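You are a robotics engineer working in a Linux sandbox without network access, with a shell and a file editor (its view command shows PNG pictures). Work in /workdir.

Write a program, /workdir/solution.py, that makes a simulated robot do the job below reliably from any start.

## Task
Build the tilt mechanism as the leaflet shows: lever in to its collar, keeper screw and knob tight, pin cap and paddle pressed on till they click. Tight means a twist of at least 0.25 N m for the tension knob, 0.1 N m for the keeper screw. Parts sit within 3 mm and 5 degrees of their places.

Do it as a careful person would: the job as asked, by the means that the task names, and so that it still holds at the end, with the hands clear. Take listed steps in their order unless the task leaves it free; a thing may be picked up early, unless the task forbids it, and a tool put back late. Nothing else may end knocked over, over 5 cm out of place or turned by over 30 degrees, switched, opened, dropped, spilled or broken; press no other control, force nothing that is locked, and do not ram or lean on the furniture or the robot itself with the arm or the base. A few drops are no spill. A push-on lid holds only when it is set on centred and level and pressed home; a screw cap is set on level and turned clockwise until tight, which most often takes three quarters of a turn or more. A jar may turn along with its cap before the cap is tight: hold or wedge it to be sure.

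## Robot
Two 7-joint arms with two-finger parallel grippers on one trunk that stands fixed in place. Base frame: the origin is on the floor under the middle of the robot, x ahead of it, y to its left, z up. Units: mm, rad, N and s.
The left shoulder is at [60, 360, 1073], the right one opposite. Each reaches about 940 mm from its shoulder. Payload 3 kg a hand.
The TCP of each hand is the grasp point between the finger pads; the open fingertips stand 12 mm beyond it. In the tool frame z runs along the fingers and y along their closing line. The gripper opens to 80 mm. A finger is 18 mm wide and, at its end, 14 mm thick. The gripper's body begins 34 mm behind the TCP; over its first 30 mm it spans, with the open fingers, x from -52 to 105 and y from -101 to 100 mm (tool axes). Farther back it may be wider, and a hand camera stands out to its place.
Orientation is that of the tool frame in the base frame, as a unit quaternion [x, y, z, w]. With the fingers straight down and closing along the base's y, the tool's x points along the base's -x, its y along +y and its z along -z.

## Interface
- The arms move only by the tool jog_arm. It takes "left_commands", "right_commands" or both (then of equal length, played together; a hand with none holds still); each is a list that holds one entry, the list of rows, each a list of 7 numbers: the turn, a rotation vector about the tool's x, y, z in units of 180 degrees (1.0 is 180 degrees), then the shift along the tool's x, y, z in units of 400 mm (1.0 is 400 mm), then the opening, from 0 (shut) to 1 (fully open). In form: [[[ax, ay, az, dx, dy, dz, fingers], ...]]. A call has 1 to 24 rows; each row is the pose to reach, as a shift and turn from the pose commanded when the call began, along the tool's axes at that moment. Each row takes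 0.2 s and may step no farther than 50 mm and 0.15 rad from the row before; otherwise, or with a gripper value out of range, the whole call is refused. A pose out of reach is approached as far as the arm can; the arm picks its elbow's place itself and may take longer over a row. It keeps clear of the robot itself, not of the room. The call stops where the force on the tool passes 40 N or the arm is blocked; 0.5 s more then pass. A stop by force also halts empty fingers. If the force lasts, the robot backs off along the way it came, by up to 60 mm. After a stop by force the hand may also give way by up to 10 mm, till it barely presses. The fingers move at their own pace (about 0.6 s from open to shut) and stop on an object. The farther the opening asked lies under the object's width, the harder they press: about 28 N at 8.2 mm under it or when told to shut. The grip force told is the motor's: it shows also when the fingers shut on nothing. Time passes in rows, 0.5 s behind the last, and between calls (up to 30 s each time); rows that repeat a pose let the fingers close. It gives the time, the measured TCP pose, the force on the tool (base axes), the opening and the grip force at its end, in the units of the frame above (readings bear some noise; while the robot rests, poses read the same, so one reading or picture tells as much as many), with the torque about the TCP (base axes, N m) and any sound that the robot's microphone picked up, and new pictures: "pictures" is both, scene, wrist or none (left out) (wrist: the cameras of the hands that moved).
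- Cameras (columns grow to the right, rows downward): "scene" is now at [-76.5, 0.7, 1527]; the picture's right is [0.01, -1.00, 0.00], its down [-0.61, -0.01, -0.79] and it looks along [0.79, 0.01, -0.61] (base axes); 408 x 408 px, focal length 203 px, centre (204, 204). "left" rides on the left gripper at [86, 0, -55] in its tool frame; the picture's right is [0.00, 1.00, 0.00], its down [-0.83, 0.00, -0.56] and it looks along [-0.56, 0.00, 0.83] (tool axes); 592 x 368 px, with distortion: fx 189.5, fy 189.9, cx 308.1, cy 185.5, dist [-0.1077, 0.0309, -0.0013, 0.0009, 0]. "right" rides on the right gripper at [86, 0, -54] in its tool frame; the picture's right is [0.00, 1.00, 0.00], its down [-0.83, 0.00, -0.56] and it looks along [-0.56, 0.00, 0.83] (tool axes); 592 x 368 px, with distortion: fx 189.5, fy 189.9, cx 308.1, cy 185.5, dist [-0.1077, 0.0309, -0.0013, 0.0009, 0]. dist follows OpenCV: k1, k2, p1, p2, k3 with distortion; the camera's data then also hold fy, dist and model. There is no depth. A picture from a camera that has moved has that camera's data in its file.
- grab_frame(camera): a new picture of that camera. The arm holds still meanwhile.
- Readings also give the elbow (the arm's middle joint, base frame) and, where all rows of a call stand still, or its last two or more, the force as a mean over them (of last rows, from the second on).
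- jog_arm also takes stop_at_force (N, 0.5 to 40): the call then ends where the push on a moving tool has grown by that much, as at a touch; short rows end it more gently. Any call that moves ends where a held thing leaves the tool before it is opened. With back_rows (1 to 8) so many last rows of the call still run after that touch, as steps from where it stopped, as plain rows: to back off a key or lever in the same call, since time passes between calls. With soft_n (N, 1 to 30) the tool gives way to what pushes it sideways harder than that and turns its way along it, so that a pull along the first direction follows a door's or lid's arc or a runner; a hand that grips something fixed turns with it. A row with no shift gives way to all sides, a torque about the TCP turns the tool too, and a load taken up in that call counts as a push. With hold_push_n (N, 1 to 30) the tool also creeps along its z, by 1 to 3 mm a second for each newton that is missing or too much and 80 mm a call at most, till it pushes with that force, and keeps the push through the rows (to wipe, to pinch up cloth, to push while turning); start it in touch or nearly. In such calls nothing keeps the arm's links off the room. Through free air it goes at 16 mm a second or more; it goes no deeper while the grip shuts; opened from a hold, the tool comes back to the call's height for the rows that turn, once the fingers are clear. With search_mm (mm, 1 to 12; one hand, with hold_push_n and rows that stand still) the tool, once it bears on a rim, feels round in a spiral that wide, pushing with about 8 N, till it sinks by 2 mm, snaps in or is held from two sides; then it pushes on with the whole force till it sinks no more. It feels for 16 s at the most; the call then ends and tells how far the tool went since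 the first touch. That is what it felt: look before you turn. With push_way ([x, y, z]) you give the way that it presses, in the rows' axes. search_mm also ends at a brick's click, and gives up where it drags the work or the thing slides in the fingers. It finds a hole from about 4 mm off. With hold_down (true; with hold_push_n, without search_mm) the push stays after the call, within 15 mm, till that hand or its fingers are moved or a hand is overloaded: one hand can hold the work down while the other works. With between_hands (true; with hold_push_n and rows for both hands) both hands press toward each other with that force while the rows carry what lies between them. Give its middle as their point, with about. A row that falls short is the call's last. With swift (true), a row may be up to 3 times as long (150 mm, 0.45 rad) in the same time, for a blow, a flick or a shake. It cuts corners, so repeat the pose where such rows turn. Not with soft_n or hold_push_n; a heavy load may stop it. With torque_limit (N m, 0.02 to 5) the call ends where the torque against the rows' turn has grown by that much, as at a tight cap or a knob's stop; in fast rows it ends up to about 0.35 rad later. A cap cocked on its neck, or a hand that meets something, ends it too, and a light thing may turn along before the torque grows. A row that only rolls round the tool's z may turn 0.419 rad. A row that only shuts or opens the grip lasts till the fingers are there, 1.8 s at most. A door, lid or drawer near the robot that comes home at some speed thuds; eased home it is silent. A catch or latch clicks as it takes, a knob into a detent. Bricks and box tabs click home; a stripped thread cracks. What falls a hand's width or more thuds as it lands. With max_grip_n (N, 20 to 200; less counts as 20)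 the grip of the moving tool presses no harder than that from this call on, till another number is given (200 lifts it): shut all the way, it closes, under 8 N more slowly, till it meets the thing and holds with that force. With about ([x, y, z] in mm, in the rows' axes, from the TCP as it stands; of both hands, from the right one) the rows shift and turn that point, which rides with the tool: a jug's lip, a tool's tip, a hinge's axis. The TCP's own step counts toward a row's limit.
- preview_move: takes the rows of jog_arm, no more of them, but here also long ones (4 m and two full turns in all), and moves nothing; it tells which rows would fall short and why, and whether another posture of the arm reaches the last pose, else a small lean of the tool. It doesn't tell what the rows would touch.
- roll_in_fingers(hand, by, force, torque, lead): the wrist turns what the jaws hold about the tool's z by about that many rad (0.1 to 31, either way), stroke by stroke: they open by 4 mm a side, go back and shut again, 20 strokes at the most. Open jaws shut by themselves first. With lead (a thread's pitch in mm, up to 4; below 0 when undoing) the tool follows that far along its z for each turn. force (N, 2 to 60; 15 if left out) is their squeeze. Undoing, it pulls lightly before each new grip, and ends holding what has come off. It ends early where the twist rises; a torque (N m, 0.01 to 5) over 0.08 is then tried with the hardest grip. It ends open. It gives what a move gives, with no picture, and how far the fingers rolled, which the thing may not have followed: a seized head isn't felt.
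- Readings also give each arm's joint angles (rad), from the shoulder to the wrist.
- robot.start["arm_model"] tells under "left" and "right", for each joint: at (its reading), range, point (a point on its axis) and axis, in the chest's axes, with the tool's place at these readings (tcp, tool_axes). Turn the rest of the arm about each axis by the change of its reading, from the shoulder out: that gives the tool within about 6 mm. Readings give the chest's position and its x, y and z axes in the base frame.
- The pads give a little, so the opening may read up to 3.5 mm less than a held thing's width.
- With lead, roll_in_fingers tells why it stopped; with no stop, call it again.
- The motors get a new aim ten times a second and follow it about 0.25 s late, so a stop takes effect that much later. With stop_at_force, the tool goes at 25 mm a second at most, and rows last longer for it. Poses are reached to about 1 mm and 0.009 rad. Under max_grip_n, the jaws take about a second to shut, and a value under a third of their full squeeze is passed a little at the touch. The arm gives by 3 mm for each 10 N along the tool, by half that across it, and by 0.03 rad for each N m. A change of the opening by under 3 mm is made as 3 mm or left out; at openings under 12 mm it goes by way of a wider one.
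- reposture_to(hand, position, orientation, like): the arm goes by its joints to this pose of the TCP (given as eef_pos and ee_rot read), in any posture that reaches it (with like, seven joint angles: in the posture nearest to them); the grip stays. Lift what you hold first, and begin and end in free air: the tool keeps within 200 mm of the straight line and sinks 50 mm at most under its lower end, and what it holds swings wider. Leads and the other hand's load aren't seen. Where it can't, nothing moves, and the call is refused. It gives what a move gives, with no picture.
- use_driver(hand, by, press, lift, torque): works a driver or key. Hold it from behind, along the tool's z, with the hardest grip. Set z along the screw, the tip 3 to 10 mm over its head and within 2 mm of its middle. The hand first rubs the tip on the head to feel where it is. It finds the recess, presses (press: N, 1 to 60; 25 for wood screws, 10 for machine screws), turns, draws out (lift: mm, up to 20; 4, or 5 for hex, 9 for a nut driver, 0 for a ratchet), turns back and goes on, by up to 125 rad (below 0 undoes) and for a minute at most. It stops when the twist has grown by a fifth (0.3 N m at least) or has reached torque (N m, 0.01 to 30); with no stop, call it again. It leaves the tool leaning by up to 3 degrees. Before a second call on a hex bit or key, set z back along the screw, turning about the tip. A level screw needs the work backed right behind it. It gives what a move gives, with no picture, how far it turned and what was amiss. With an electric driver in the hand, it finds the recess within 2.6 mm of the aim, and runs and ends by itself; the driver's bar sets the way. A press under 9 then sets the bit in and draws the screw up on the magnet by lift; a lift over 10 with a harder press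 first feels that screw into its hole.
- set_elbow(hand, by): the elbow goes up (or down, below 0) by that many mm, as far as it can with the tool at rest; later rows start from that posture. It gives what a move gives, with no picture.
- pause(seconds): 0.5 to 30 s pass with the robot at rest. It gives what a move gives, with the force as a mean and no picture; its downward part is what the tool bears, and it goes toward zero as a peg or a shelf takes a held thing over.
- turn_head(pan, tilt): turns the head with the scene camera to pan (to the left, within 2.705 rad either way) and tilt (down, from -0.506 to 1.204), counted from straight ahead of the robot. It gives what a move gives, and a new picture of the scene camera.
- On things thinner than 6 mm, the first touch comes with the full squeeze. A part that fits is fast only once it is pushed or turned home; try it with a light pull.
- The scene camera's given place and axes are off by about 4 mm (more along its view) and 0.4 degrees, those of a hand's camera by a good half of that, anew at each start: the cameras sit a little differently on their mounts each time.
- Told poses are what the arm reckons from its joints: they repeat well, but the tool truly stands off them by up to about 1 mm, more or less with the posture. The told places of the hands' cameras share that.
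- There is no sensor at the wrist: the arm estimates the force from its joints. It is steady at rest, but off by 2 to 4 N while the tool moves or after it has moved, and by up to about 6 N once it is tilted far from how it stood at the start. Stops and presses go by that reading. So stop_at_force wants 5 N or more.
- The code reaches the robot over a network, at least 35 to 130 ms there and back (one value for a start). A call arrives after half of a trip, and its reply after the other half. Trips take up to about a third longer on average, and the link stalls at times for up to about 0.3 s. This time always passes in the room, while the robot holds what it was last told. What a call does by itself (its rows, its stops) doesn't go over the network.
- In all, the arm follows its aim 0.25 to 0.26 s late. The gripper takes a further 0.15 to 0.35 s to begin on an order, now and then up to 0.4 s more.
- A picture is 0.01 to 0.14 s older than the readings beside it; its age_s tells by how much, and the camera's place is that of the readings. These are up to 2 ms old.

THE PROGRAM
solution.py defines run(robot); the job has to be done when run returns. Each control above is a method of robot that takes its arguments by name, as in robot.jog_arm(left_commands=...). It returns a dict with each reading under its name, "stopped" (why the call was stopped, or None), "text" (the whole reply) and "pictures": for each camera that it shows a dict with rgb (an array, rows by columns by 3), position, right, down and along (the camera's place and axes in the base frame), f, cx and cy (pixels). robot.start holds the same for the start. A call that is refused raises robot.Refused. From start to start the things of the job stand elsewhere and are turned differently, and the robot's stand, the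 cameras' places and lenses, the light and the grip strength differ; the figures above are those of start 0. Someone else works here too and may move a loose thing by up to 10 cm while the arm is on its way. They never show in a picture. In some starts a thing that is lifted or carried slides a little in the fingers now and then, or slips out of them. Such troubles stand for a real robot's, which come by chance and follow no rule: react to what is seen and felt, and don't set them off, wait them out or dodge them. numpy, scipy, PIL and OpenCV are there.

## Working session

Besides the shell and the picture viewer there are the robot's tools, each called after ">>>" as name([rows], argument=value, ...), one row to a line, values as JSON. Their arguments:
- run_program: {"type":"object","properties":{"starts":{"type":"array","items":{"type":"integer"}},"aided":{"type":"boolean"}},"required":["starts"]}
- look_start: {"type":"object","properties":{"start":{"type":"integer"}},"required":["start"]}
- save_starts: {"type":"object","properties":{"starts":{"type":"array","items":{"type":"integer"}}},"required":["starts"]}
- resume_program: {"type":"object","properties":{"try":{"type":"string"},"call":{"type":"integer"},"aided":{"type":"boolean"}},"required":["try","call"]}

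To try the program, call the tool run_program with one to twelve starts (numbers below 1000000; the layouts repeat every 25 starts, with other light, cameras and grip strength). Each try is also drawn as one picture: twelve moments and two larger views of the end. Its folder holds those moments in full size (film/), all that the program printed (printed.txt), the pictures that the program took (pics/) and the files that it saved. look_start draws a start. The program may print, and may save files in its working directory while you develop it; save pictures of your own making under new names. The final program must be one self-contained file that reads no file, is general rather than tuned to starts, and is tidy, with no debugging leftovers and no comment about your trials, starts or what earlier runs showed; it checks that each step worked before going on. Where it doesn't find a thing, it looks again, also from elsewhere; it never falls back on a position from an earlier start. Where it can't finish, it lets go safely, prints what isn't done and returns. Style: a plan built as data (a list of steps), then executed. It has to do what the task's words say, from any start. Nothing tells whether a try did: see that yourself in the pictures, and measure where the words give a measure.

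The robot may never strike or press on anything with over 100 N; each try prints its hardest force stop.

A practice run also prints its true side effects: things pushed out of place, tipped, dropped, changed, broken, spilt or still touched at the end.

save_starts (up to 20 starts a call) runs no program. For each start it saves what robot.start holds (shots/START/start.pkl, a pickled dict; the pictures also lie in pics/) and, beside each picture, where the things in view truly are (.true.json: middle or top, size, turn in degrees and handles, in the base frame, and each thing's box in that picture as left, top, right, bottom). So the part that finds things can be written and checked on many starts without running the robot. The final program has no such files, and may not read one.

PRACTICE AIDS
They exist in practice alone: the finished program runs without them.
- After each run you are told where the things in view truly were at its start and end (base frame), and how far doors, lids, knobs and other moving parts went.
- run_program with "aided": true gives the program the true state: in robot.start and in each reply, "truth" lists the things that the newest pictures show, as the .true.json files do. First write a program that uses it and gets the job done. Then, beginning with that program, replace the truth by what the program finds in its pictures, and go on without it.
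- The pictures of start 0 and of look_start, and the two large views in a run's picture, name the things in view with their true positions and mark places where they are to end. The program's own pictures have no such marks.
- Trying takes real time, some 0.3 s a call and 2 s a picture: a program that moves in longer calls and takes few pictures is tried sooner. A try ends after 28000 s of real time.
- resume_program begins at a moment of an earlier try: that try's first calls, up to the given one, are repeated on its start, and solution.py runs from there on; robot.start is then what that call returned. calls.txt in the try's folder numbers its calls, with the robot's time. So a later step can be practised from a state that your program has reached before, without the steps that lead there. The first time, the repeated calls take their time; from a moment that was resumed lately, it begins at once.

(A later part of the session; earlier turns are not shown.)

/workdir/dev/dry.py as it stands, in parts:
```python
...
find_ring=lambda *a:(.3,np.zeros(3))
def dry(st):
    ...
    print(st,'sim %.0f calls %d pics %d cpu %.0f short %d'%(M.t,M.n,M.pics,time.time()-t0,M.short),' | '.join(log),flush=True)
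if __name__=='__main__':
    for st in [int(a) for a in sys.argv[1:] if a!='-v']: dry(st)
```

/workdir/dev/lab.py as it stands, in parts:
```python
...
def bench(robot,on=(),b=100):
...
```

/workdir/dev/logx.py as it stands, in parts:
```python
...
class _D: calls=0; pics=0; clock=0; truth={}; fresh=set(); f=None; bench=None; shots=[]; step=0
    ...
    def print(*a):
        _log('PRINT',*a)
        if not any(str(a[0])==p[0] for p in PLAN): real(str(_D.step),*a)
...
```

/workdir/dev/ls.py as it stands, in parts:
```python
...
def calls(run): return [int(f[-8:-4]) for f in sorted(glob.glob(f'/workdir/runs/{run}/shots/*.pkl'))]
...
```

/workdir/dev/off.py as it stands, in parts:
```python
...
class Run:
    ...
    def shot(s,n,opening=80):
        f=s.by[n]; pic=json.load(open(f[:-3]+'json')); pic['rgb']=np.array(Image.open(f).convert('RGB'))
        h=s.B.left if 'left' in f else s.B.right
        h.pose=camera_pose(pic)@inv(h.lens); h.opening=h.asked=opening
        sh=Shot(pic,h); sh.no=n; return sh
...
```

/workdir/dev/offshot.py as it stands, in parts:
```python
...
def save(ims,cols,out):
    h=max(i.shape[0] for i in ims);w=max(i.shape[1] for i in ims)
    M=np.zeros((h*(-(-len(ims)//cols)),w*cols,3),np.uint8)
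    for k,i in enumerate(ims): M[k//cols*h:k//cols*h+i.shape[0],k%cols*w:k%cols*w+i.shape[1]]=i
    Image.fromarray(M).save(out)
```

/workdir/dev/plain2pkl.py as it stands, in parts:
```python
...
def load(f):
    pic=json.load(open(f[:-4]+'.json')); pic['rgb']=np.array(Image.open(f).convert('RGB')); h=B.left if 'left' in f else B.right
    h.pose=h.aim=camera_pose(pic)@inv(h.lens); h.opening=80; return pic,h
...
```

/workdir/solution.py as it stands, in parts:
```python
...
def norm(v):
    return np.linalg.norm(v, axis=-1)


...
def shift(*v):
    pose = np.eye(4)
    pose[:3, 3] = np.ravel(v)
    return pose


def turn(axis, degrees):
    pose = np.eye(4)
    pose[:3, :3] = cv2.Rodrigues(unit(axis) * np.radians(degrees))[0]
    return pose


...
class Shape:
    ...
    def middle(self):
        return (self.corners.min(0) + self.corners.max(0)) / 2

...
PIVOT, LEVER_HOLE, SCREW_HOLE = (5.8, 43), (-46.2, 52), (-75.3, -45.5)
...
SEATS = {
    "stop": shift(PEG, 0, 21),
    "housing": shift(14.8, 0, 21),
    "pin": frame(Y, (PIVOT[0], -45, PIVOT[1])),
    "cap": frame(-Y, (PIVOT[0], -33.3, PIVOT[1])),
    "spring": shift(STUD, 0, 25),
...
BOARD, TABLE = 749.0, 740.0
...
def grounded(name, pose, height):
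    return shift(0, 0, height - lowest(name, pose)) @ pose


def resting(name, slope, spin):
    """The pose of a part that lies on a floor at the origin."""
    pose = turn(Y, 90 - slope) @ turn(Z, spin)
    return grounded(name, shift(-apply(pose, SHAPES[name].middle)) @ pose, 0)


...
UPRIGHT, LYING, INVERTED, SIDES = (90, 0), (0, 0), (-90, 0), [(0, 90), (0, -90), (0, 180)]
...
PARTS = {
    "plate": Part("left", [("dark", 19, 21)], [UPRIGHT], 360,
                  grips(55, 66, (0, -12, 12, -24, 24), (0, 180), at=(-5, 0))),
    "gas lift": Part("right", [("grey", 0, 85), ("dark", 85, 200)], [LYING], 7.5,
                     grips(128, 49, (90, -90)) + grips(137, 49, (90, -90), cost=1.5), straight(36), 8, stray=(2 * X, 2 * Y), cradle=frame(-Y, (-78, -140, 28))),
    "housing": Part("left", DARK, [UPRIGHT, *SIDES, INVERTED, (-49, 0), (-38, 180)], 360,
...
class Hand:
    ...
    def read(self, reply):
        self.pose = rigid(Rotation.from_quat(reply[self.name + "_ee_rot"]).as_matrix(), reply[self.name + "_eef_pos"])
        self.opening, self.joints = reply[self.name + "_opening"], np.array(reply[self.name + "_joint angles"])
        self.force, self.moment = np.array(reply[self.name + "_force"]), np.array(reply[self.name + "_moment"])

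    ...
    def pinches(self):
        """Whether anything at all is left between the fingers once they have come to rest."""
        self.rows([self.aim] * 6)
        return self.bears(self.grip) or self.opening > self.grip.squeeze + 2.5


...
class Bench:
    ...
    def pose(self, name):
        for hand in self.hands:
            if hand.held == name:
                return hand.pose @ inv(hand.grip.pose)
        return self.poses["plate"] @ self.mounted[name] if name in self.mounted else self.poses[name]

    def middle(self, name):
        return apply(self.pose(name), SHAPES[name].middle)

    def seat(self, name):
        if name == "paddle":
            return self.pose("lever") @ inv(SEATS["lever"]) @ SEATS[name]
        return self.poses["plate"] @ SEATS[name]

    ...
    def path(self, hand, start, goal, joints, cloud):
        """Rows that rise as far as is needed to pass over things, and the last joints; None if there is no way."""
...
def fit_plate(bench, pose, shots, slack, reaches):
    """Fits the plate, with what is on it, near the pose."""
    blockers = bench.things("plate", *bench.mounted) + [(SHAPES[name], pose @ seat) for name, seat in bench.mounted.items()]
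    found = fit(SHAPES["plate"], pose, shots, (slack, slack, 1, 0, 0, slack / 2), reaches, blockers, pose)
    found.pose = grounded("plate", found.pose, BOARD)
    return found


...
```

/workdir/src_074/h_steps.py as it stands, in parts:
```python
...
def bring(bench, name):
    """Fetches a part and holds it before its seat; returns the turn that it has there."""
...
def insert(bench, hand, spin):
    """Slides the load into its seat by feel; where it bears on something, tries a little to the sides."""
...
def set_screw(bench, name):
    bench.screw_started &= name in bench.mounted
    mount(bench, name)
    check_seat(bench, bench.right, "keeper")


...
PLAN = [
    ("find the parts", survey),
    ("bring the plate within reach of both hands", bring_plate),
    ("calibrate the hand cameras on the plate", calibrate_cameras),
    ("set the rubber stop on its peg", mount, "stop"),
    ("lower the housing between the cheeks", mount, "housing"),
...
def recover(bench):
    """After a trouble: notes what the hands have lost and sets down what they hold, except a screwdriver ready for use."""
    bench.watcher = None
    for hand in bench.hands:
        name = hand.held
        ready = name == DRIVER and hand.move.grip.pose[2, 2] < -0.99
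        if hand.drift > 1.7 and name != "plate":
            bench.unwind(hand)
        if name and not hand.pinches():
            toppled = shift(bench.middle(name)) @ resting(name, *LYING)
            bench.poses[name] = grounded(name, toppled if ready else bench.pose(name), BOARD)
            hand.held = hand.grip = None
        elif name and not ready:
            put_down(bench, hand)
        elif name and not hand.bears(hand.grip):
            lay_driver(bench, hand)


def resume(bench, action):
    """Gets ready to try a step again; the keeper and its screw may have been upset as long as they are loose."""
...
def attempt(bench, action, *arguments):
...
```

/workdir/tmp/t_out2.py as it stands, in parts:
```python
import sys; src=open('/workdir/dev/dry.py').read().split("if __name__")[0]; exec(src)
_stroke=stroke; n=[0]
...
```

View /workdir/tmp/a.png

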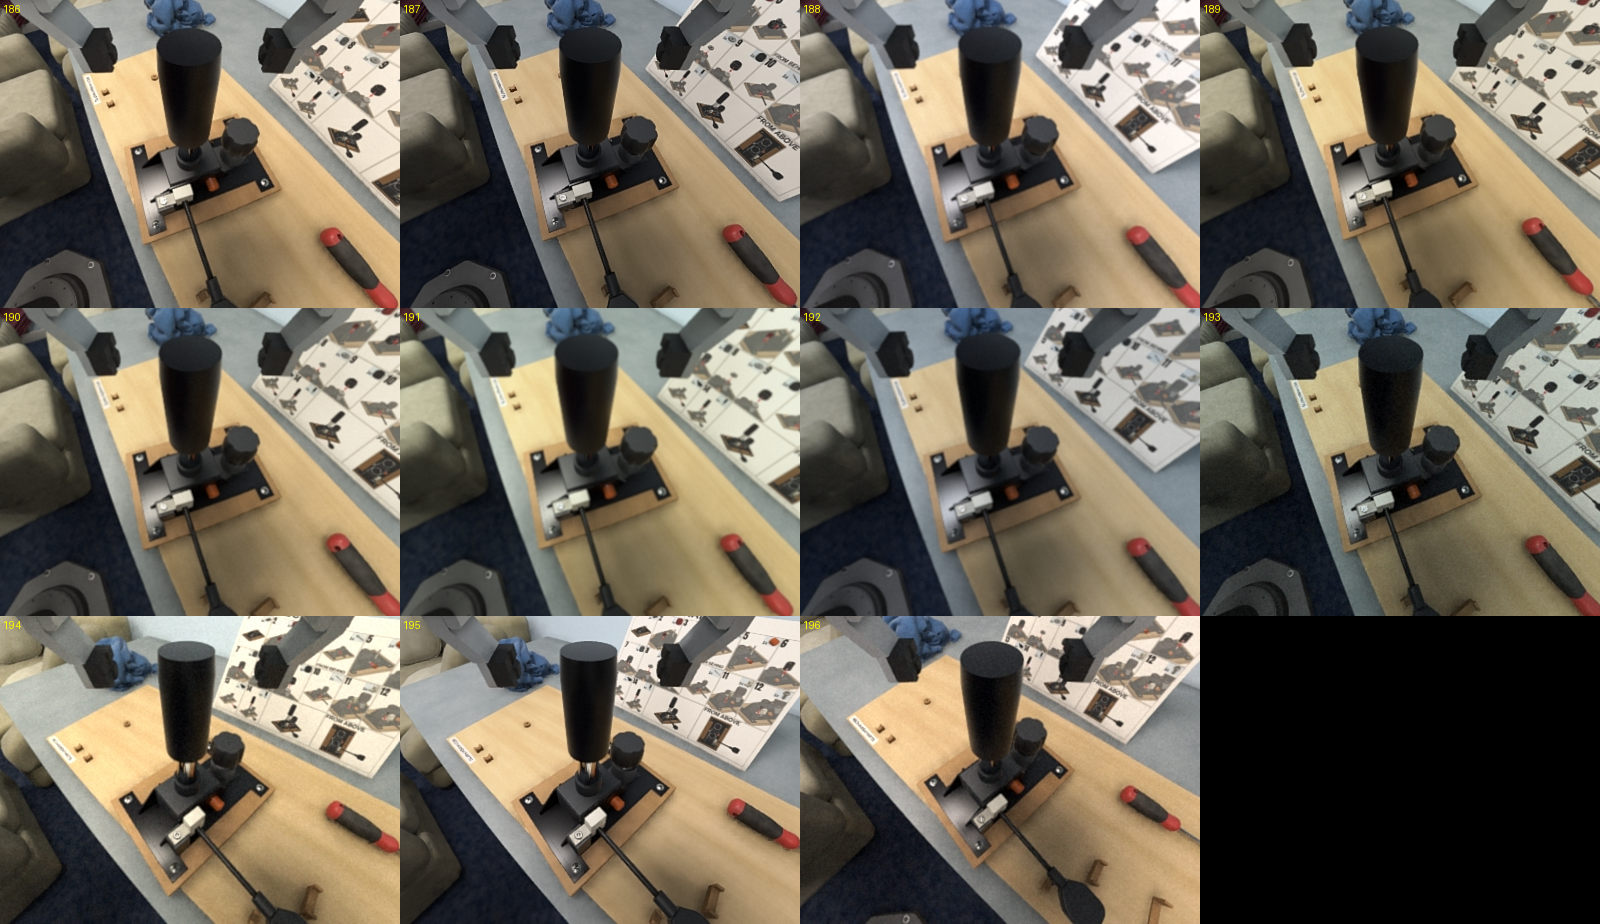

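```bash
cd /workdir; export OMP_NUM_THREADS=1
python3 - <<'E'
f='src/h_steps.py'; s=open(f).read()
a='''        if name and not hand.pinches():
            toppled = shift(bench.middle(name)) @ resting(name, *LYING)
            bench.poses[name] = grounded(name, toppled if ready else bench.pose(name), BOARD)
            hand.held = hand.grip = None
'''
b='''        if name and not hand.pinches():
            if name == "screw" and norm((bench.pose(name) - bench.seat(name))[:2, 3]) < 30:  # its hole is looked at first
                bench.mounted[name] = SEATS[name] @ shift(PARTS[name].way[-1])
            else:
                toppled = shift(bench.middle(name)) @ resting(name, *LYING)
                bench.poses[name] = grounded(name, toppled if ready else bench.pose(name), BOARD)
            hand.held = hand.grip = None
'''
assert s.count(a)==1; open(f,'w').write(s.replace(a,b))
E
sh dev/build.sh
cat > tmp/t_lost.py <<'E'
import sys; exec(open('/workdir/dev/dry.py').read().split("if __name__")[0])
def lose(b):
    bring(b,'screw'); M=b.right.robot; M.width['right']=0; b.right.lost=True
    resume(b,set_screw); print('filled:', 'screw' in b.mounted,'screw' in b.poses,b.right.held); set_screw(b,'screw')
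    global find_ring
    keep=find_ring; find_ring=lambda *a:(.9,np.zeros(3))
    print('empty:',attempt(b,resume,set_screw),'screw' in b.mounted,'screw' in b.poses, attempt(b,resume,set_screw)); find_ring=keep
    del b.poses['screw']; b.mounted['screw']=SEATS['screw']@shift(0,0,7)
k=[p[1] for p in PLAN].index(set_screw); PLAN.insert(k,('lose',lose)); dry(3)
E
cat > tmp/t_hole.py <<'E'
exec(open('/workdir/dev/off.py').read())
import shutil
os.makedirs('/workdir/shots/197',exist_ok=True); shutil.copy('/workdir/shots/177/start.pkl','/workdir/shots/197/start.pkl') if not os.path.exists('/workdir/shots/197/start.pkl') else 0
r=Run('074_start197'); B=r.B; B.poses={'plate':shift(699,98,749)@turn(Z,-11)}; B.mounted={n:SEATS[n] for n in('stop','housing','pin','cap','spring','sleeve','washer','knob','lever','keeper')}
for n in (536,549,551):
    s=r.shot(n); f=fit_plate(B,B.poses['plate'],[s],4,(6,4,3,2,1.5)); print(n,'plate %.2f'%f.support,'hole contrast %.2f'%find_ring(s,f.pose@shift(*SCREW_HOLE,59.5),5.5,1.8)[0])
shutil.rmtree('/workdir/shots/197')
E
(python3 tmp/t_lost.py > tmp/o1.txt 2>&1 & python3 tmp/t_hole.py > tmp/o2.txt 2>&1; wait); tail -6 tmp/o1.txt | cut -c1-200; tail -4 tmp/o2.txt; cp -r src src_075; cat src/*.py | cmp - solution.py && echo plain
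```

```text
filled: True False None
  trouble: the screw is not in its seat
empty: False False True True
3 sim 1283 calls 587 pics 131 cpu 45 short 0 paddle:r g2 c1.8
536 plate 0.52 hole contrast 0.11
549 plate 0.48 hole contrast 0.41
551 plate 0.56 hole contrast 0.36
plain
```

>>> run_program(starts=[198,199,200,201,202,203,204,205,206,207])

```text
start 198: the program ran to its end; ended at 3317 s after 1347 calls; force stops 0; side effects: none; picture: runs/075_start198/film.png
truly, at the start (base frame, mm): mechanism plate middle [840.0, 90.0, 790.0], turned -90.0 degrees; rubber stop middle [815.0, 331.0, 756.0], turned -91.0 degrees; rocker housing middle [745.0, 250.0, 787.0], turned -90.0 degrees; pivot pin middle [676.0, 371.0, 763.0], turned -180.0 degrees; tension spring middle [734.0, 322.0, 769.0], turned 94.0 degrees; spring sleeve middle [741.0, 495.0, 767.0], turned 175.0 degrees; spring washer middle [805.0, 375.0, 758.0], turned -90.0 degrees; height lever middle [671.0, -140.0, 763.0], turned -180.0 degrees; lever keeper middle [747.0, -355.0, 769.0], turned -90.0 degrees; short gas lift middle [732.0, -190.0, 777.0], turned 1.0 degrees; tension knob middle [839.0, 444.0, 770.0], turned 142.0 degrees; keeper screw middle [704.0, -385.0, 753.0], turned 48.0 degrees; height paddle middle [813.0, -199.0, 757.0], turned 93.0 degrees; mechanism parts board middle [810.0, 50.0, 757.0], turned -90.0 degrees
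truly, at the end (base frame, mm): mechanism plate middle [753.0, 114.0, 790.0], turned -97.0 degrees; rocker housing middle [767.0, 112.0, 808.0], turned -97.0 degrees; pivot pin middle [759.0, 114.0, 791.0], turned -7.0 degrees; tension spring middle [816.0, 107.0, 794.0], turned 42.0 degrees; spring sleeve middle [816.0, 106.0, 792.0], turned 138.0 degrees; spring washer middle [817.0, 106.0, 816.0], turned -164.0 degrees; height lever middle [698.0, 51.0, 799.0], turned -4.0 degrees; lever keeper middle [689.0, 76.0, 808.0], turned -100.0 degrees; short gas lift middle [734.0, -191.0, 777.0], turned 0.0 degrees; pin cap middle [753.0, 71.0, 791.0], turned 173.0 degrees; tension knob middle [817.0, 106.0, 840.0], turned 83.0 degrees; height paddle middle [816.0, -200.0, 757.0], turned 87.0 degrees
find the parts
bring the plate within reach of both hands
calibrate the hand cameras on the plate
set the rubber stop on its peg
lower the housing between the cheeks
push the pivot pin through
press the pin cap on
set the spring over the stud
set the sleeve over the spring
lay the washer on the spring
screw the tension knob on tight
push the lever in to its collar
  trouble: the lever does not go in
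push the lever in to its collar
set the keeper over the lever
set the keeper screw in its hole
tighten the keeper screw
  trouble: the screwdriver does not sit straight in the left hand
tighten the keeper screw
  trouble: the left hand did not get through: stopped in row 6 (left hand): the held thing left the tool; the commanded pose is now the measured one
tighten the keeper screw
  trouble: the left hand did not get through: stopped in row 13 (left hand): the held thing left the tool; the commanded pose is now the measured one
tighten the keeper screw
  trouble: the left hand did not get through: stopped in row 19 (left hand): the held thing left the tool; the commanded pose is now the measured one
tighten the keeper screw
put the screwdriver back
press the paddle on
  trouble: the lever is not in its seat
push the lever in to its collar
  trouble: there is no way to take the lever
push the lever in to its collar
  trouble: there is no way to take the lever
push the lever in to its collar
  trouble: there is no way to take the lever
push the lever in to its collar
  trouble: there is no way to take the lever
push the lever in to its collar
  trouble: there is no way to take the lever
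push the lever in to its collar
  trouble: there is no way to take the lever
push the lever in to its collar
  trouble: there is no way to take the lever
push the lever in to its collar
  trouble: there is no way to take the lever
Not done: push the lever in to its collar; set the keeper over the lever; set the keeper screw in its hole; tighten the keeper screw; put the screwdriver back; press the paddle on; stand the gas lift in the socket; take the hands away

start 199: the program ran to its end; ended at 1814 s after 732 calls; force stops 0; side effects: none; picture: runs/075_start199/film.png
truly, at the start (base frame, mm): mechanism plate middle [797.0, 41.0, 790.0], turned -89.0 degrees; rubber stop middle [815.0, 198.0, 756.0], turned -36.0 degrees; rocker housing middle [698.0, 200.0, 787.0], turned 100.0 degrees; pivot pin middle [628.0, 320.0, 763.0], turned -179.0 degrees; tension spring middle [852.0, 276.0, 769.0], turned -12.0 degrees; spring sleeve middle [572.0, 426.0, 764.0], turned -51.0 degrees; spring washer middle [758.0, 326.0, 758.0], turned -89.0 degrees; height lever middle [631.0, -191.0, 763.0], turned -179.0 degrees; lever keeper middle [762.0, -327.0, 769.0], turned -164.0 degrees; short gas lift middle [693.0, -240.0, 777.0], turned 1.0 degrees; pin cap middle [769.0, -135.0, 757.0], turned -177.0 degrees; tension knob middle [766.0, 468.0, 765.0], turned 103.0 degrees; height paddle middle [774.0, -248.0, 757.0], turned 95.0 degrees; cross screwdriver middle [846.0, -248.0, 764.0], turned -89.0 degrees; mechanism parts board middle [767.0, 1.0, 757.0], turned -89.0 degrees
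truly, at the end (base frame, mm): mechanism plate middle [712.0, 54.0, 790.0], turned -99.0 degrees; rocker housing middle [727.0, 51.0, 808.0], turned -99.0 degrees; pivot pin middle [719.0, 54.0, 791.0], turned 170.0 degrees; tension spring middle [776.0, 42.0, 794.0], turned -51.0 degrees; spring sleeve middle [778.0, 42.0, 792.0], turned 106.0 degrees; spring washer middle [776.0, 44.0, 816.0], turned -114.0 degrees; height lever middle [655.0, -6.0, 799.0], turned 167.0 degrees; lever keeper middle [647.0, 18.0, 808.0], turned -102.0 degrees; short gas lift middle [692.0, 57.0, 921.0], turned -22.0 degrees; pin cap middle [711.0, 11.0, 791.0], turned -10.0 degrees; tension knob middle [777.0, 43.0, 840.0], turned 9.0 degrees; keeper screw middle [631.0, 22.0, 804.0], turned 141.0 degrees; height paddle middle [634.0, -131.0, 797.0], turned 165.0 degrees
find the parts
bring the plate within reach of both hands
calibrate the hand cameras on the plate
set the rubber stop on its peg
lower the housing between the cheeks
push the pivot pin through
press the pin cap on
set the spring over the stud
set the sleeve over the spring
lay the washer on the spring
screw the tension knob on tight
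push the lever in to its collar
set the keeper over the lever
set the keeper screw in its hole
tighten the keeper screw
put the screwdriver back
press the paddle on
stand the gas lift in the socket
take the hands away
The tilt mechanism is built.

start 200: the program ran to its end; ended at 1966 s after 819 calls; force stops 0; side effects: none; picture: runs/075_start200/film.png
truly, at the start (base frame, mm): mechanism plate middle [790.0, 40.0, 790.0], turned -90.0 degrees; rubber stop middle [793.0, 190.0, 756.0], turned -55.0 degrees; rocker housing middle [883.0, 233.0, 787.0], turned 175.0 degrees; pivot pin middle [626.0, 321.0, 763.0], turned -180.0 degrees; tension spring middle [742.0, 238.0, 769.0], turned -172.0 degrees; spring sleeve middle [668.0, 465.0, 764.0], turned -113.0 degrees; spring washer middle [755.0, 325.0, 758.0], turned -90.0 degrees; height lever middle [621.0, -190.0, 763.0], turned -180.0 degrees; lever keeper middle [678.0, -375.0, 769.0], turned 100.0 degrees; short gas lift middle [682.0, -240.0, 777.0], turned 0.0 degrees; pin cap middle [793.0, -341.0, 757.0], turned -54.0 degrees; tension knob middle [799.0, 399.0, 770.0], turned 126.0 degrees; keeper screw middle [626.0, -462.0, 744.0], turned 16.0 degrees; height paddle middle [763.0, -249.0, 757.0], turned 97.0 degrees; cross screwdriver middle [835.0, -250.0, 764.0], turned -90.0 degrees; mechanism parts board middle [760.0, 0.0, 757.0], turned -90.0 degrees
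truly, at the end (base frame, mm): mechanism plate middle [707.0, 53.0, 790.0], turned -100.0 degrees; rocker housing middle [722.0, 51.0, 808.0], turned -100.0 degrees; pivot pin middle [714.0, 54.0, 791.0], turned -10.0 degrees; tension spring middle [771.0, 41.0, 794.0], turned 164.0 degrees; spring sleeve middle [772.0, 41.0, 792.0], turned 46.0 degrees; spring washer middle [771.0, 41.0, 816.0], turned -145.0 degrees; height lever middle [650.0, -6.0, 799.0], turned 166.0 degrees; lever keeper middle [641.0, 19.0, 808.0], turned -102.0 degrees; short gas lift middle [687.0, 58.0, 921.0], turned -25.0 degrees; pin cap middle [706.0, 11.0, 791.0], turned 170.0 degrees; tension knob middle [771.0, 42.0, 840.0], turned -146.0 degrees; keeper screw middle [625.0, 22.0, 804.0], turned 63.0 degrees; height paddle middle [627.0, -131.0, 797.0], turned 2.0 degrees
find the parts
bring the plate within reach of both hands
calibrate the hand cameras on the plate
set the rubber stop on its peg
lower the housing between the cheeks
push the pivot pin through
press the pin cap on
set the spring over the stud
set the sleeve over the spring
  trouble: the left hand did not get through: stopped in row 12 (left hand): the held thing left the tool; the commanded pose is now the measured one
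set the sleeve over the spring
lay the washer on the spring
screw the tension knob on tight
push the lever in to its collar
set the keeper over the lever
set the keeper screw in its hole
  trouble: the right hand did not get through: stopped in row 16 (right hand): the held thing left the tool; the commanded pose is now the measured one
set the keeper screw in its hole
tighten the keeper screw
  trouble: the left hand did not get through: stopped in row 14 (left hand): the held thing left the tool; the commanded pose is now the measured one
tighten the keeper screw
  trouble: the left hand did not get through: stopped in row 1 (left hand): the held thing left the tool; the commanded pose is now the measured one
tighten the keeper screw
put the screwdriver back
press the paddle on
stand the gas lift in the socket
take the hands away
The tilt mechanism is built.

start 201: the program ran to its end; ended at 2209 s after 930 calls; force stops 0; side effects: none; picture: runs/075_start201/film.png
truly, at the start (base frame, mm): mechanism plate middle [787.0, 156.0, 790.0], turned -91.0 degrees; rubber stop middle [672.0, 409.0, 756.0], turned 87.0 degrees; rocker housing middle [745.0, 308.0, 787.0], turned -94.0 degrees; pivot pin middle [628.0, 440.0, 763.0], turned 179.0 degrees; tension spring middle [833.0, 404.0, 769.0], turned -6.0 degrees; spring sleeve middle [731.0, 504.0, 767.0], turned -91.0 degrees; spring washer middle [757.0, 442.0, 758.0], turned -91.0 degrees; height lever middle [614.0, -71.0, 763.0], turned 179.0 degrees; lever keeper middle [735.0, -237.0, 769.0], turned -179.0 degrees; short gas lift middle [674.0, -122.0, 777.0], turned -1.0 degrees; pin cap middle [697.0, -251.0, 757.0], turned -127.0 degrees; tension knob middle [573.0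, 552.0, 765.0], turned -74.0 degrees; keeper screw middle [664.0, -312.0, 753.0], turned 12.0 degrees; height paddle middle [755.0, -132.0, 757.0], turned 93.0 degrees; cross screwdriver middle [827.0, -135.0, 764.0], turned -91.0 degrees; mechanism parts board middle [756.0, 117.0, 757.0], turned -91.0 degrees
truly, at the end (base frame, mm): mechanism plate middle [703.0, 171.0, 790.0], turned -101.0 degrees; rocker housing middle [718.0, 169.0, 808.0], turned -101.0 degrees; tension spring middle [767.0, 158.0, 794.0], turned -47.0 degrees; spring sleeve middle [766.0, 159.0, 792.0], turned -12.0 degrees; spring washer middle [767.0, 159.0, 816.0], turned -119.0 degrees; height lever middle [646.0, 113.0, 799.0], turned 165.0 degrees; lever keeper middle [637.0, 138.0, 808.0], turned -103.0 degrees; short gas lift middle [684.0, 175.0, 921.0], turned 5.0 degrees; pin cap middle [701.0, 129.0, 791.0], turned -11.0 degrees; tension knob middle [767.0, 159.0, 840.0], turned -135.0 degrees; keeper screw middle [621.0, 142.0, 804.0], turned 123.0 degrees; height paddle middle [622.0, -12.0, 797.0], turned 158.0 degrees
find the parts
bring the plate within reach of both hands
calibrate the hand cameras on the plate
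set the rubber stop on its peg
lower the housing between the cheeks
push the pivot pin through
press the pin cap on
set the spring over the stud
set the sleeve over the spring
lay the washer on the spring
screw the tension knob on tight
push the lever in to its collar
set the keeper over the lever
set the keeper screw in its hole
tighten the keeper screw
  trouble: the left hand did not get through: stopped in row 15 (left hand): the held thing left the tool; the commanded pose is now the measured one
tighten the keeper screw
  trouble: the screwdriver did not stay in the left hand
tighten the keeper screw
  trouble: the left hand did not get through: stopped in row 19 (left hand): the held thing left the tool; the commanded pose is now the measured one
tighten the keeper screw
  trouble: the left hand did not get hold of the screwdriver
tighten the keeper screw
  trouble: the left hand did not get hold of the screwdriver
tighten the keeper screw
put the screwdriver back
press the paddle on
stand the gas lift in the socket
take the hands away
The tilt mechanism is built.

start 202: the program ran to its end; ended at 1531 s after 613 calls; force stops 0; side effects: none; picture: runs/075_start202/film.png
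truly, at the start (base frame, mm): mechanism plate middle [798.0, 141.0, 790.0], turned -89.0 degrees; rubber stop middle [837.0, 315.0, 756.0], turned -48.0 degrees; rocker housing middle [701.0, 299.0, 787.0], turned -89.0 degrees; pivot pin middle [630.0, 419.0, 763.0], turned -179.0 degrees; tension spring middle [845.0, 413.0, 769.0], turned -106.0 degrees; spring sleeve middle [703.0, 543.0, 767.0], turned -46.0 degrees; spring washer middle [759.0, 425.0, 758.0], turned -89.0 degrees; height lever middle [632.0, -92.0, 763.0], turned -179.0 degrees; lever keeper middle [740.0, 9.0, 769.0], turned -149.0 degrees; short gas lift middle [694.0, -141.0, 777.0], turned 1.0 degrees; pin cap middle [732.0, -282.0, 757.0], turned 96.0 degrees; tension knob middle [788.0, 497.0, 770.0], turned -55.0 degrees; keeper screw middle [614.0, -334.0, 753.0], turned 26.0 degrees; height paddle middle [775.0, -149.0, 757.0], turned 95.0 degrees; cross screwdriver middle [847.0, -149.0, 764.0], turned -89.0 degrees; mechanism parts board middle [769.0, 100.0, 757.0], turned -89.0 degrees
truly, at the end (base frame, mm): mechanism plate middle [712.0, 151.0, 790.0], turned -99.0 degrees; rocker housing middle [727.0, 149.0, 808.0], turned -99.0 degrees; tension spring middle [776.0, 141.0, 794.0], turned -130.0 degrees; spring sleeve middle [777.0, 142.0, 792.0], turned 125.0 degrees; spring washer middle [776.0, 141.0, 816.0], turned -9.0 degrees; height lever middle [656.0, 91.0, 799.0], turned -5.0 degrees; lever keeper middle [647.0, 115.0, 808.0], turned -100.0 degrees; short gas lift middle [693.0, 155.0, 921.0], turned -3.0 degrees; pin cap middle [712.0, 108.0, 791.0], turned -9.0 degrees; tension knob middle [777.0, 141.0, 840.0], turned -124.0 degrees; keeper screw middle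 [631.0, 119.0, 804.0], turned 153.0 degrees; height paddle middle [635.0, -34.0, 797.0], turned 167.0 degrees
find the parts
bring the plate within reach of both hands
calibrate the hand cameras on the plate
set the rubber stop on its peg
lower the housing between the cheeks
push the pivot pin through
press the pin cap on
set the spring over the stud
set the sleeve over the spring
lay the washer on the spring
screw the tension knob on tight
push the lever in to its collar
set the keeper over the lever
set the keeper screw in its hole
tighten the keeper screw
put the screwdriver back
press the paddle on
stand the gas lift in the socket
take the hands away
The tilt mechanism is built.

start 203: the program ran to its end; ended at 1878 s after 797 calls; force stops 1, the hardest at 40 N; side effects: none; picture: runs/075_start203/film.png
truly, at the start (base frame, mm): mechanism plate middle [778.0, 61.0, 790.0], turned 86.0 degrees; rubber stop middle [829.0, 363.0, 756.0], turned 136.0 degrees; rocker housing middle [701.0, 205.0, 787.0], turned -91.0 degrees; pivot pin middle [634.0, 327.0, 763.0], turned 179.0 degrees; tension spring middle [823.0, 274.0, 769.0], turned -175.0 degrees; spring sleeve middle [854.0, 440.0, 767.0], turned 24.0 degrees; spring washer middle [763.0, 328.0, 758.0], turned -91.0 degrees; height lever middle [619.0, -184.0, 763.0], turned 179.0 degrees; lever keeper middle [721.0, -398.0, 769.0], turned -110.0 degrees; short gas lift middle [679.0, -235.0, 777.0], turned -1.0 degrees; pin cap middle [750.0, -346.0, 757.0], turned -91.0 degrees; tension knob middle [617.0, 430.0, 770.0], turned -41.0 degrees; keeper screw middle [552.0, -212.0, 744.0], turned -31.0 degrees; height paddle middle [760.0, -246.0, 757.0], turned 92.0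 degrees; mechanism parts board middle [762.0, 3.0, 757.0], turned -91.0 degrees; cross screwdriver middle [832.0, -248.0, 764.0], turned -91.0 degrees
truly, at the end (base frame, mm): mechanism plate middle [709.0, 60.0, 790.0], turned -101.0 degrees; rocker housing middle [723.0, 57.0, 808.0], turned -101.0 degrees; pivot pin middle [715.0, 60.0, 791.0], turned 169.0 degrees; tension spring middle [772.0, 48.0, 794.0], turned 159.0 degrees; spring sleeve middle [772.0, 47.0, 792.0], turned -91.0 degrees; spring washer middle [773.0, 47.0, 816.0], turned -116.0 degrees; height lever middle [650.0, 1.0, 799.0], turned -8.0 degrees; lever keeper middle [642.0, 27.0, 808.0], turned -102.0 degrees; short gas lift middle [689.0, 64.0, 921.0], turned -24.0 degrees; pin cap middle [706.0, 17.0, 791.0], turned -12.0 degrees; tension knob middle [772.0, 47.0, 840.0], turned -43.0 degrees; keeper screw middle [626.0, 30.0, 804.0], turned -43.0 degrees; height paddle middle [625.0, -123.0, 797.0], turned 165.0 degrees
find the parts
bring the plate within reach of both hands
calibrate the hand cameras on the plate
set the rubber stop on its peg
lower the housing between the cheeks
push the pivot pin through
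press the pin cap on
set the spring over the stud
set the sleeve over the spring
lay the washer on the spring
screw the tension knob on tight
push the lever in to its collar
  trouble: the lever does not go in
push the lever in to its collar
set the keeper over the lever
  trouble: the keeper does not go in
set the keeper over the lever
set the keeper screw in its hole
  trouble: the screw does not go in
set the keeper screw in its hole
tighten the keeper screw
put the screwdriver back
press the paddle on
stand the gas lift in the socket
take the hands away
The tilt mechanism is built.

start 204: the program ran to its end; ended at 1676 s after 695 calls; force stops 1, the hardest at 40 N; side effects: none; picture: runs/075_start204/film.png
truly, at the start (base frame, mm): mechanism plate middle [797.0, 143.0, 790.0], turned -89.0 degrees; rubber stop middle [677.0, 261.0, 756.0], turned -46.0 degrees; rocker housing middle [711.0, 320.0, 787.0], turned -89.0 degrees; pivot pin middle [627.0, 421.0, 763.0], turned -179.0 degrees; tension spring middle [823.0, 278.0, 769.0], turned -116.0 degrees; spring sleeve middle [801.0, 515.0, 767.0], turned -76.0 degrees; spring washer middle [756.0, 427.0, 758.0], turned -89.0 degrees; height lever middle [632.0, -90.0, 763.0], turned -179.0 degrees; lever keeper middle [713.0, -304.0, 769.0], turned -89.0 degrees; short gas lift middle [695.0, -139.0, 777.0], turned 1.0 degrees; pin cap middle [815.0, -296.0, 757.0], turned 156.0 degrees; tension knob middle [601.0, 508.0, 770.0], turned -87.0 degrees; height paddle middle [776.0, -146.0, 757.0], turned 95.0 degrees; cross screwdriver middle [848.0, -146.0, 764.0], turned -89.0 degrees; mechanism parts board middle [768.0, 103.0, 757.0], turned -89.0 degrees
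truly, at the end (base frame, mm): mechanism plate middle [712.0, 157.0, 790.0], turned -99.0 degrees; rocker housing middle [727.0, 154.0, 808.0], turned -99.0 degrees; tension spring middle [776.0, 146.0, 794.0], turned -49.0 degrees; spring sleeve middle [777.0, 146.0, 792.0], turned 65.0 degrees; spring washer middle [777.0, 146.0, 816.0], turned -114.0 degrees; height lever middle [656.0, 96.0, 799.0], turned -5.0 degrees; lever keeper middle [647.0, 121.0, 808.0], turned -101.0 degrees; short gas lift middle [692.0, 160.0, 921.0], turned -1.0 degrees; pin cap middle [712.0, 114.0, 791.0], turned -9.0 degrees; tension knob middle [777.0, 146.0, 840.0], turned -100.0 degrees; keeper screw middle [631.0, 124.0, 804.0], turned 179.0 degrees; height paddle middle [635.0, -29.0, 797.0], turned 154.0 degrees
find the parts
bring the plate within reach of both hands
calibrate the hand cameras on the plate
set the rubber stop on its peg
lower the housing between the cheeks
push the pivot pin through
press the pin cap on
set the spring over the stud
set the sleeve over the spring
lay the washer on the spring
screw the tension knob on tight
push the lever in to its collar
  trouble: the lever does not go in
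push the lever in to its collar
set the keeper over the lever
set the keeper screw in its hole
tighten the keeper screw
put the screwdriver back
press the paddle on
stand the gas lift in the socket
take the hands away
The tilt mechanism is built.

start 205: the program ran to its end; ended at 1554 s after 660 calls; force stops 0; side effects: none; picture: runs/075_start205/film.png
truly, at the start (base frame, mm): mechanism plate middle [801.0, 56.0, 790.0], turned 90.0 degrees; rubber stop middle [872.0, 332.0, 756.0], turned 140.0 degrees; rocker housing middle [704.0, 193.0, 787.0], turned -91.0 degrees; pivot pin middle [636.0, 315.0, 763.0], turned 179.0 degrees; tension spring middle [890.0, 245.0, 769.0], turned -18.0 degrees; spring sleeve middle [611.0, 455.0, 764.0], turned -32.0 degrees; spring washer middle [765.0, 317.0, 758.0], turned -91.0 degrees; height lever middle [625.0, -196.0, 763.0], turned 179.0 degrees; lever keeper middle [737.0, -393.0, 769.0], turned -27.0 degrees; short gas lift middle [686.0, -247.0, 777.0], turned 0.0 degrees; pin cap middle [780.0, -404.0, 757.0], turned -160.0 degrees; tension knob middle [764.0, 434.0, 770.0], turned -114.0 degrees; keeper screw middle [617.0, -352.0, 753.0], turned 146.0 degrees; height paddle middle [767.0, -257.0, 757.0], turned 94.0 degrees; cross screwdriver middle [839.0, -259.0, 764.0], turned -91.0 degrees; mechanism parts board middle [767.0, -8.0, 757.0], turned -91.0 degrees
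truly, at the end (base frame, mm): mechanism plate middle [710.0, 45.0, 790.0], turned -101.0 degrees; rocker housing middle [725.0, 42.0, 808.0], turned -101.0 degrees; pivot pin middle [716.0, 45.0, 791.0], turned -11.0 degrees; tension spring middle [774.0, 33.0, 794.0], turned -56.0 degrees; spring sleeve middle [775.0, 33.0, 792.0], turned 101.0 degrees; spring washer middle [774.0, 33.0, 816.0], turned -146.0 degrees; height lever middle [653.0, -14.0, 799.0], turned 165.0 degrees; lever keeper middle [645.0, 11.0, 808.0], turned -103.0 degrees; short gas lift middle [691.0, 48.0, 921.0], turned -26.0 degrees; pin cap middle [708.0, 2.0, 791.0], turned -11.0 degrees; tension knob middle [774.0, 33.0, 840.0], turned 177.0 degrees; keeper screw middle [628.0, 15.0, 804.0], turned 174.0 degrees; height paddle middle [629.0, -139.0, 797.0], turned -4.0 degrees
find the parts
bring the plate within reach of both hands
calibrate the hand cameras on the plate
set the rubber stop on its peg
lower the housing between the cheeks
push the pivot pin through
press the pin cap on
set the spring over the stud
set the sleeve over the spring
lay the washer on the spring
screw the tension knob on tight
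push the lever in to its collar
set the keeper over the lever
set the keeper screw in its hole
tighten the keeper screw
put the screwdriver back
press the paddle on
stand the gas lift in the socket
take the hands away
The tilt mechanism is built.

start 206: the program ran to its end; ended at 1607 s after 647 calls; force stops 0; side effects: none; picture: runs/075_start206/film.png
truly, at the start (base frame, mm): mechanism plate middle [790.0, 90.0, 790.0], turned -90.0 degrees; rubber stop middle [666.0, 316.0, 756.0], turned -2.0 degrees; rocker housing middle [695.0, 250.0, 787.0], turned -90.0 degrees; pivot pin middle [626.0, 371.0, 763.0], turned -180.0 degrees; tension spring middle [805.0, 368.0, 769.0], turned -98.0 degrees; spring sleeve middle [839.0, 483.0, 767.0], turned 41.0 degrees; spring washer middle [755.0, 375.0, 758.0], turned -90.0 degrees; height lever middle [621.0, -140.0, 763.0], turned -180.0 degrees; lever keeper middle [793.0, -112.0, 769.0], turned 176.0 degrees; short gas lift middle [682.0, -190.0, 777.0], turned 0.0 degrees; pin cap middle [780.0, -302.0, 757.0], turned 22.0 degrees; tension knob middle [662.0, 516.0, 765.0], turned 74.0 degrees; keeper screw middle [577.0, -279.0, 744.0], turned 148.0 degrees; height paddle middle [763.0, -199.0, 757.0], turned 94.0 degrees; mechanism parts board middle [760.0, 50.0, 757.0], turned -90.0 degrees
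truly, at the end (base frame, mm): mechanism plate middle [705.0, 104.0, 790.0], turned -100.0 degrees; rocker housing middle [720.0, 101.0, 808.0], turned -100.0 degrees; pivot pin middle [712.0, 105.0, 791.0], turned 170.0 degrees; tension spring middle [769.0, 92.0, 794.0], turned -122.0 degrees; spring sleeve middle [769.0, 93.0, 792.0], turned -89.0 degrees; spring washer middle [769.0, 92.0, 816.0], turned -116.0 degrees; height lever middle [647.0, 44.0, 799.0], turned 166.0 degrees; lever keeper middle [639.0, 70.0, 808.0], turned -101.0 degrees; short gas lift middle [685.0, 107.0, 921.0], turned -18.0 degrees; pin cap middle [704.0, 62.0, 791.0], turned 170.0 degrees; tension knob middle [769.0, 92.0, 840.0], turned -27.0 degrees; keeper screw middle [623.0, 73.0, 804.0], turned -100.0 degrees; height paddle middle [625.0, -81.0, 797.0], turned 166.0 degrees
find the parts
bring the plate within reach of both hands
calibrate the hand cameras on the plate
set the rubber stop on its peg
lower the housing between the cheeks
push the pivot pin through
press the pin cap on
set the spring over the stud
set the sleeve over the spring
lay the washer on the spring
screw the tension knob on tight
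push the lever in to its collar
set the keeper over the lever
set the keeper screw in its hole
tighten the keeper screw
put the screwdriver back
press the paddle on
stand the gas lift in the socket
take the hands away
The tilt mechanism is built.

start 207: the program ran to its end; ended at 1479 s after 640 calls; force stops 0; side effects: none; picture: runs/075_start207/film.png
truly, at the start (base frame, mm): mechanism plate middle [790.0, 40.0, 790.0], turned -90.0 degrees; rubber stop middle [875.0, 160.0, 756.0], turned -20.0 degrees; rocker housing middle [728.0, 210.0, 787.0], turned -120.0 degrees; pivot pin middle [626.0, 321.0, 763.0], turned -180.0 degrees; tension spring middle [685.0, 328.0, 769.0], turned -90.0 degrees; spring sleeve middle [650.0, 423.0, 767.0], turned -44.0 degrees; spring washer middle [755.0, 325.0, 758.0], turned -90.0 degrees; height lever middle [621.0, -190.0, 763.0], turned -180.0 degrees; lever keeper middle [694.0, -386.0, 769.0], turned 63.0 degrees; short gas lift middle [682.0, -240.0, 777.0], turned 0.0 degrees; pin cap middle [766.0, -178.0, 757.0], turned 175.0 degrees; tension knob middle [847.0, 422.0, 770.0], turned -44.0 degrees; height paddle middle [763.0, -249.0, 757.0], turned 94.0 degrees; cross screwdriver middle [835.0, -250.0, 764.0], turned -90.0 degrees; mechanism parts board middle [760.0, 0.0, 757.0], turned -90.0 degrees
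truly, at the end (base frame, mm): mechanism plate middle [705.0, 54.0, 790.0], turned -100.0 degrees; rocker housing middle [720.0, 52.0, 808.0], turned -100.0 degrees; pivot pin middle [712.0, 54.0, 791.0], turned 170.0 degrees; tension spring middle [770.0, 42.0, 794.0], turned -129.0 degrees; spring sleeve middle [770.0, 43.0, 792.0], turned 97.0 degrees; spring washer middle [769.0, 44.0, 816.0], turned -114.0 degrees; height lever middle [649.0, -6.0, 799.0], turned 167.0 degrees; lever keeper middle [640.0, 19.0, 808.0], turned -101.0 degrees; short gas lift middle [685.0, 57.0, 921.0], turned -25.0 degrees; pin cap middle [704.0, 11.0, 791.0], turned -10.0 degrees; tension knob middle [769.0, 43.0, 840.0], turned 180.0 degrees; keeper screw middle [624.0, 22.0, 804.0], turned 158.0 degrees; height paddle middle [628.0, -131.0, 797.0], turned 160.0 degrees
truly, parts that move: spares box inner wall turns from 90 (shut) to 0 (open) degrees: 0 at the start, 0 to 0 on the way, 0 at the end
find the parts
bring the plate within reach of both hands
calibrate the hand cameras on the plate
set the rubber stop on its peg
lower the housing between the cheeks
push the pivot pin through
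press the pin cap on
set the spring over the stud
set the sleeve over the spring
lay the washer on the spring
screw the tension knob on tight
push the lever in to its collar
set the keeper over the lever
set the keeper screw in its hole
tighten the keeper screw
put the screwdriver back
press the paddle on
stand the gas lift in the socket
take the hands away
The tilt mechanism is built.
```

```bash
cd /workdir; export OMP_NUM_THREADS=1
cat src/*.py | cmp - solution.py && cmp solution.py runs/075_start198/solution.py && echo "solution.py = tested build"; grep -n "open(\|pickle\|/workdir" solution.py | head
python3 - <<'E'
import glob,os
from PIL import Image,ImageDraw
ims=[]
for s in range(198,208):
    fs=sorted(glob.glob(f'runs/075_start{s}/pics/*right.png'),key=lambda f:int(os.path.basename(f).split('_')[0]))
    im=Image.open(fs[-1]).convert('RGB').rotate(180).crop((96,60,496,368)); ImageDraw.Draw(im).text((3,3),str(s),fill=(255,255,0)); ims.append(im)
M=Image.new('RGB',(1600,308*3))
for k,i in enumerate(ims): M.paste(i,(k%4*400,k//4*308))
M.save('tmp/a.png')
import json,numpy as np
c=[l.split() for l in open('runs/075_start198/calls.txt')]
g=[(int(x[0]),float(x[1])) for x in c if x[3]=='grab_frame']
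fs=sorted([f for f in glob.glob('runs/075_start198/pics/*.json') if not os.path.basename(f).startswith('000')],key=lambda f:int(os.path.basename(f).split('_')[0]))
for (n,t),f in zip(g,fs):
    if 1750<t<2350:
        p=json.load(open(f)); e,a=np.array(p['position']),np.array(p['along']); print(n,int(t),os.path.basename(f)[:-5],(e+a*(799-e[2])/a[2]).round()[:2],end=' | ')
E
```

```text
solution.py = tested build
745 1756 807_left [617. 580.] | 752 1768 814_left [673. 569.] | 754 1770 816_left [677. 598.] | 756 1781 818_left [669. 525.] | 760 1799 822_left [562. 579.] | 767 1816 829_left [  684. -1315.] | 770 1823 832_right [ 614. 7690.] | 780 1845 843_right [ 680. 6695.] | 782 1849 845_left [ 927. -288.] | 792 1874 855_left [759. 369.] | 800 1885 863_left [764. 370.] | 808 1897 871_left [768. 371.] | 812 1905 875_left [719. 171.] | 821 1928 884_left [629.  12.] | 826 1937 890_left [ 899. -303.] | 828 1941 892_right [ 644. 6172.] | 837 1963 901_right [ 878. -236.] | 844 1976 908_right [ 850. -200.] | 846 1979 910_right [ 875. -246.] | 848 1984 912_right [699.  51.] | 850 1988 914_right [699.  56.] | 852 1990 916_right [699.  55.] | 854 1997 918_right [705.  50.] | 856 1999 920_right [744. 114.] | 858 2002 922_right [701.  52.] | 860 2006 924_right [701.  54.] | 862 2014 926_right [699.  51.] | 864 2025 928_right [696.  22.] | 866 2029 930_right [670.  52.] | 868 2032 932_right [662. 128.] | 871 2036 935_right [627. 162.] | 873 2040 938_right [662. -30.] | 875 2043 940_right [676. -68.] | 877 2047 942_right [847.  80.] | 880 2052 945_right [813. 139.] | 883 2058 948_right [838. -57.] | 886 2061 951_right [ 848. -101.] | 891 2074 956_left [659. 318.] | 893 2077 958_left [684. 349.] | 896 2085 961_right [ 661. -232.] | 898 2088 963_right [ 673. -193.] | 900 2092 965_right [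 629. -305.] | 902 2094 967_right [ 586. -322.] | 904 2098 969_right [ 601. -312.] | 906 2102 971_right [ 641. -346.] | 909 2111 974_left [835. 318.] | 911 2114 976_left [857. 358.] | 915 2125 980_right [ 838. -237.] | 917 2128 982_right [ 845. -192.] | 920 2136 985_left [662. 489.] | 922 2140 987_left [673. 527.] | 925 2147 990_right [ 675. -374.] | 927 2151 993_right [ 675. -428.] | 930 2159 996_left [839. 483.] | 933 2163 999_left [848. 441.] | 936 2172 1002_right [ 833. -402.] | 938 2175 1004_right [ 857. -362.] | 940 2178 1006_right [ 820. -383.] | 942 2181 1008_right [ 814. -417.] | 944 2188 1010_right [ 811. -464.] | 946 2198 1012_right [ 774. -439.] | 948 2202 1014_right [ 747. -394.] | 950 2209 1016_right [ 807. -337.] | 953 2223 1019_left [668. 661.] | 955 2226 1021_left [668. 698.] | 957 2230 1023_left [723. 526.] | 959 2232 1025_left [719. 493.] | 961 2240 1027_left [701. 439.] | 963 2244 1029_left [781. 493.] | 965 2247 1031_left [785. 527.] | 967 2256 1033_left [724. 437.] | 969 2265 1036_left [839. 664.] | 972 2268 1039_left [818. 701.] | 975 2273 1042_left [832. 516.] | 977 2276 1044_left [839. 483.] | 979 2285 1046_left [758. 568.] | 981 2294 1048_left [794. 506.] | 983 2297 1050_left [803. 462.] | 985 2307 1052_left [765. 536.] | 988 2320 1055_right [ 802. -405.] | 990 2323 1057_right [ 811. -361.] | 992 2332 1059_right [ 759. -449.] | 994 2346 1061_right [744. 112.] | 
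```

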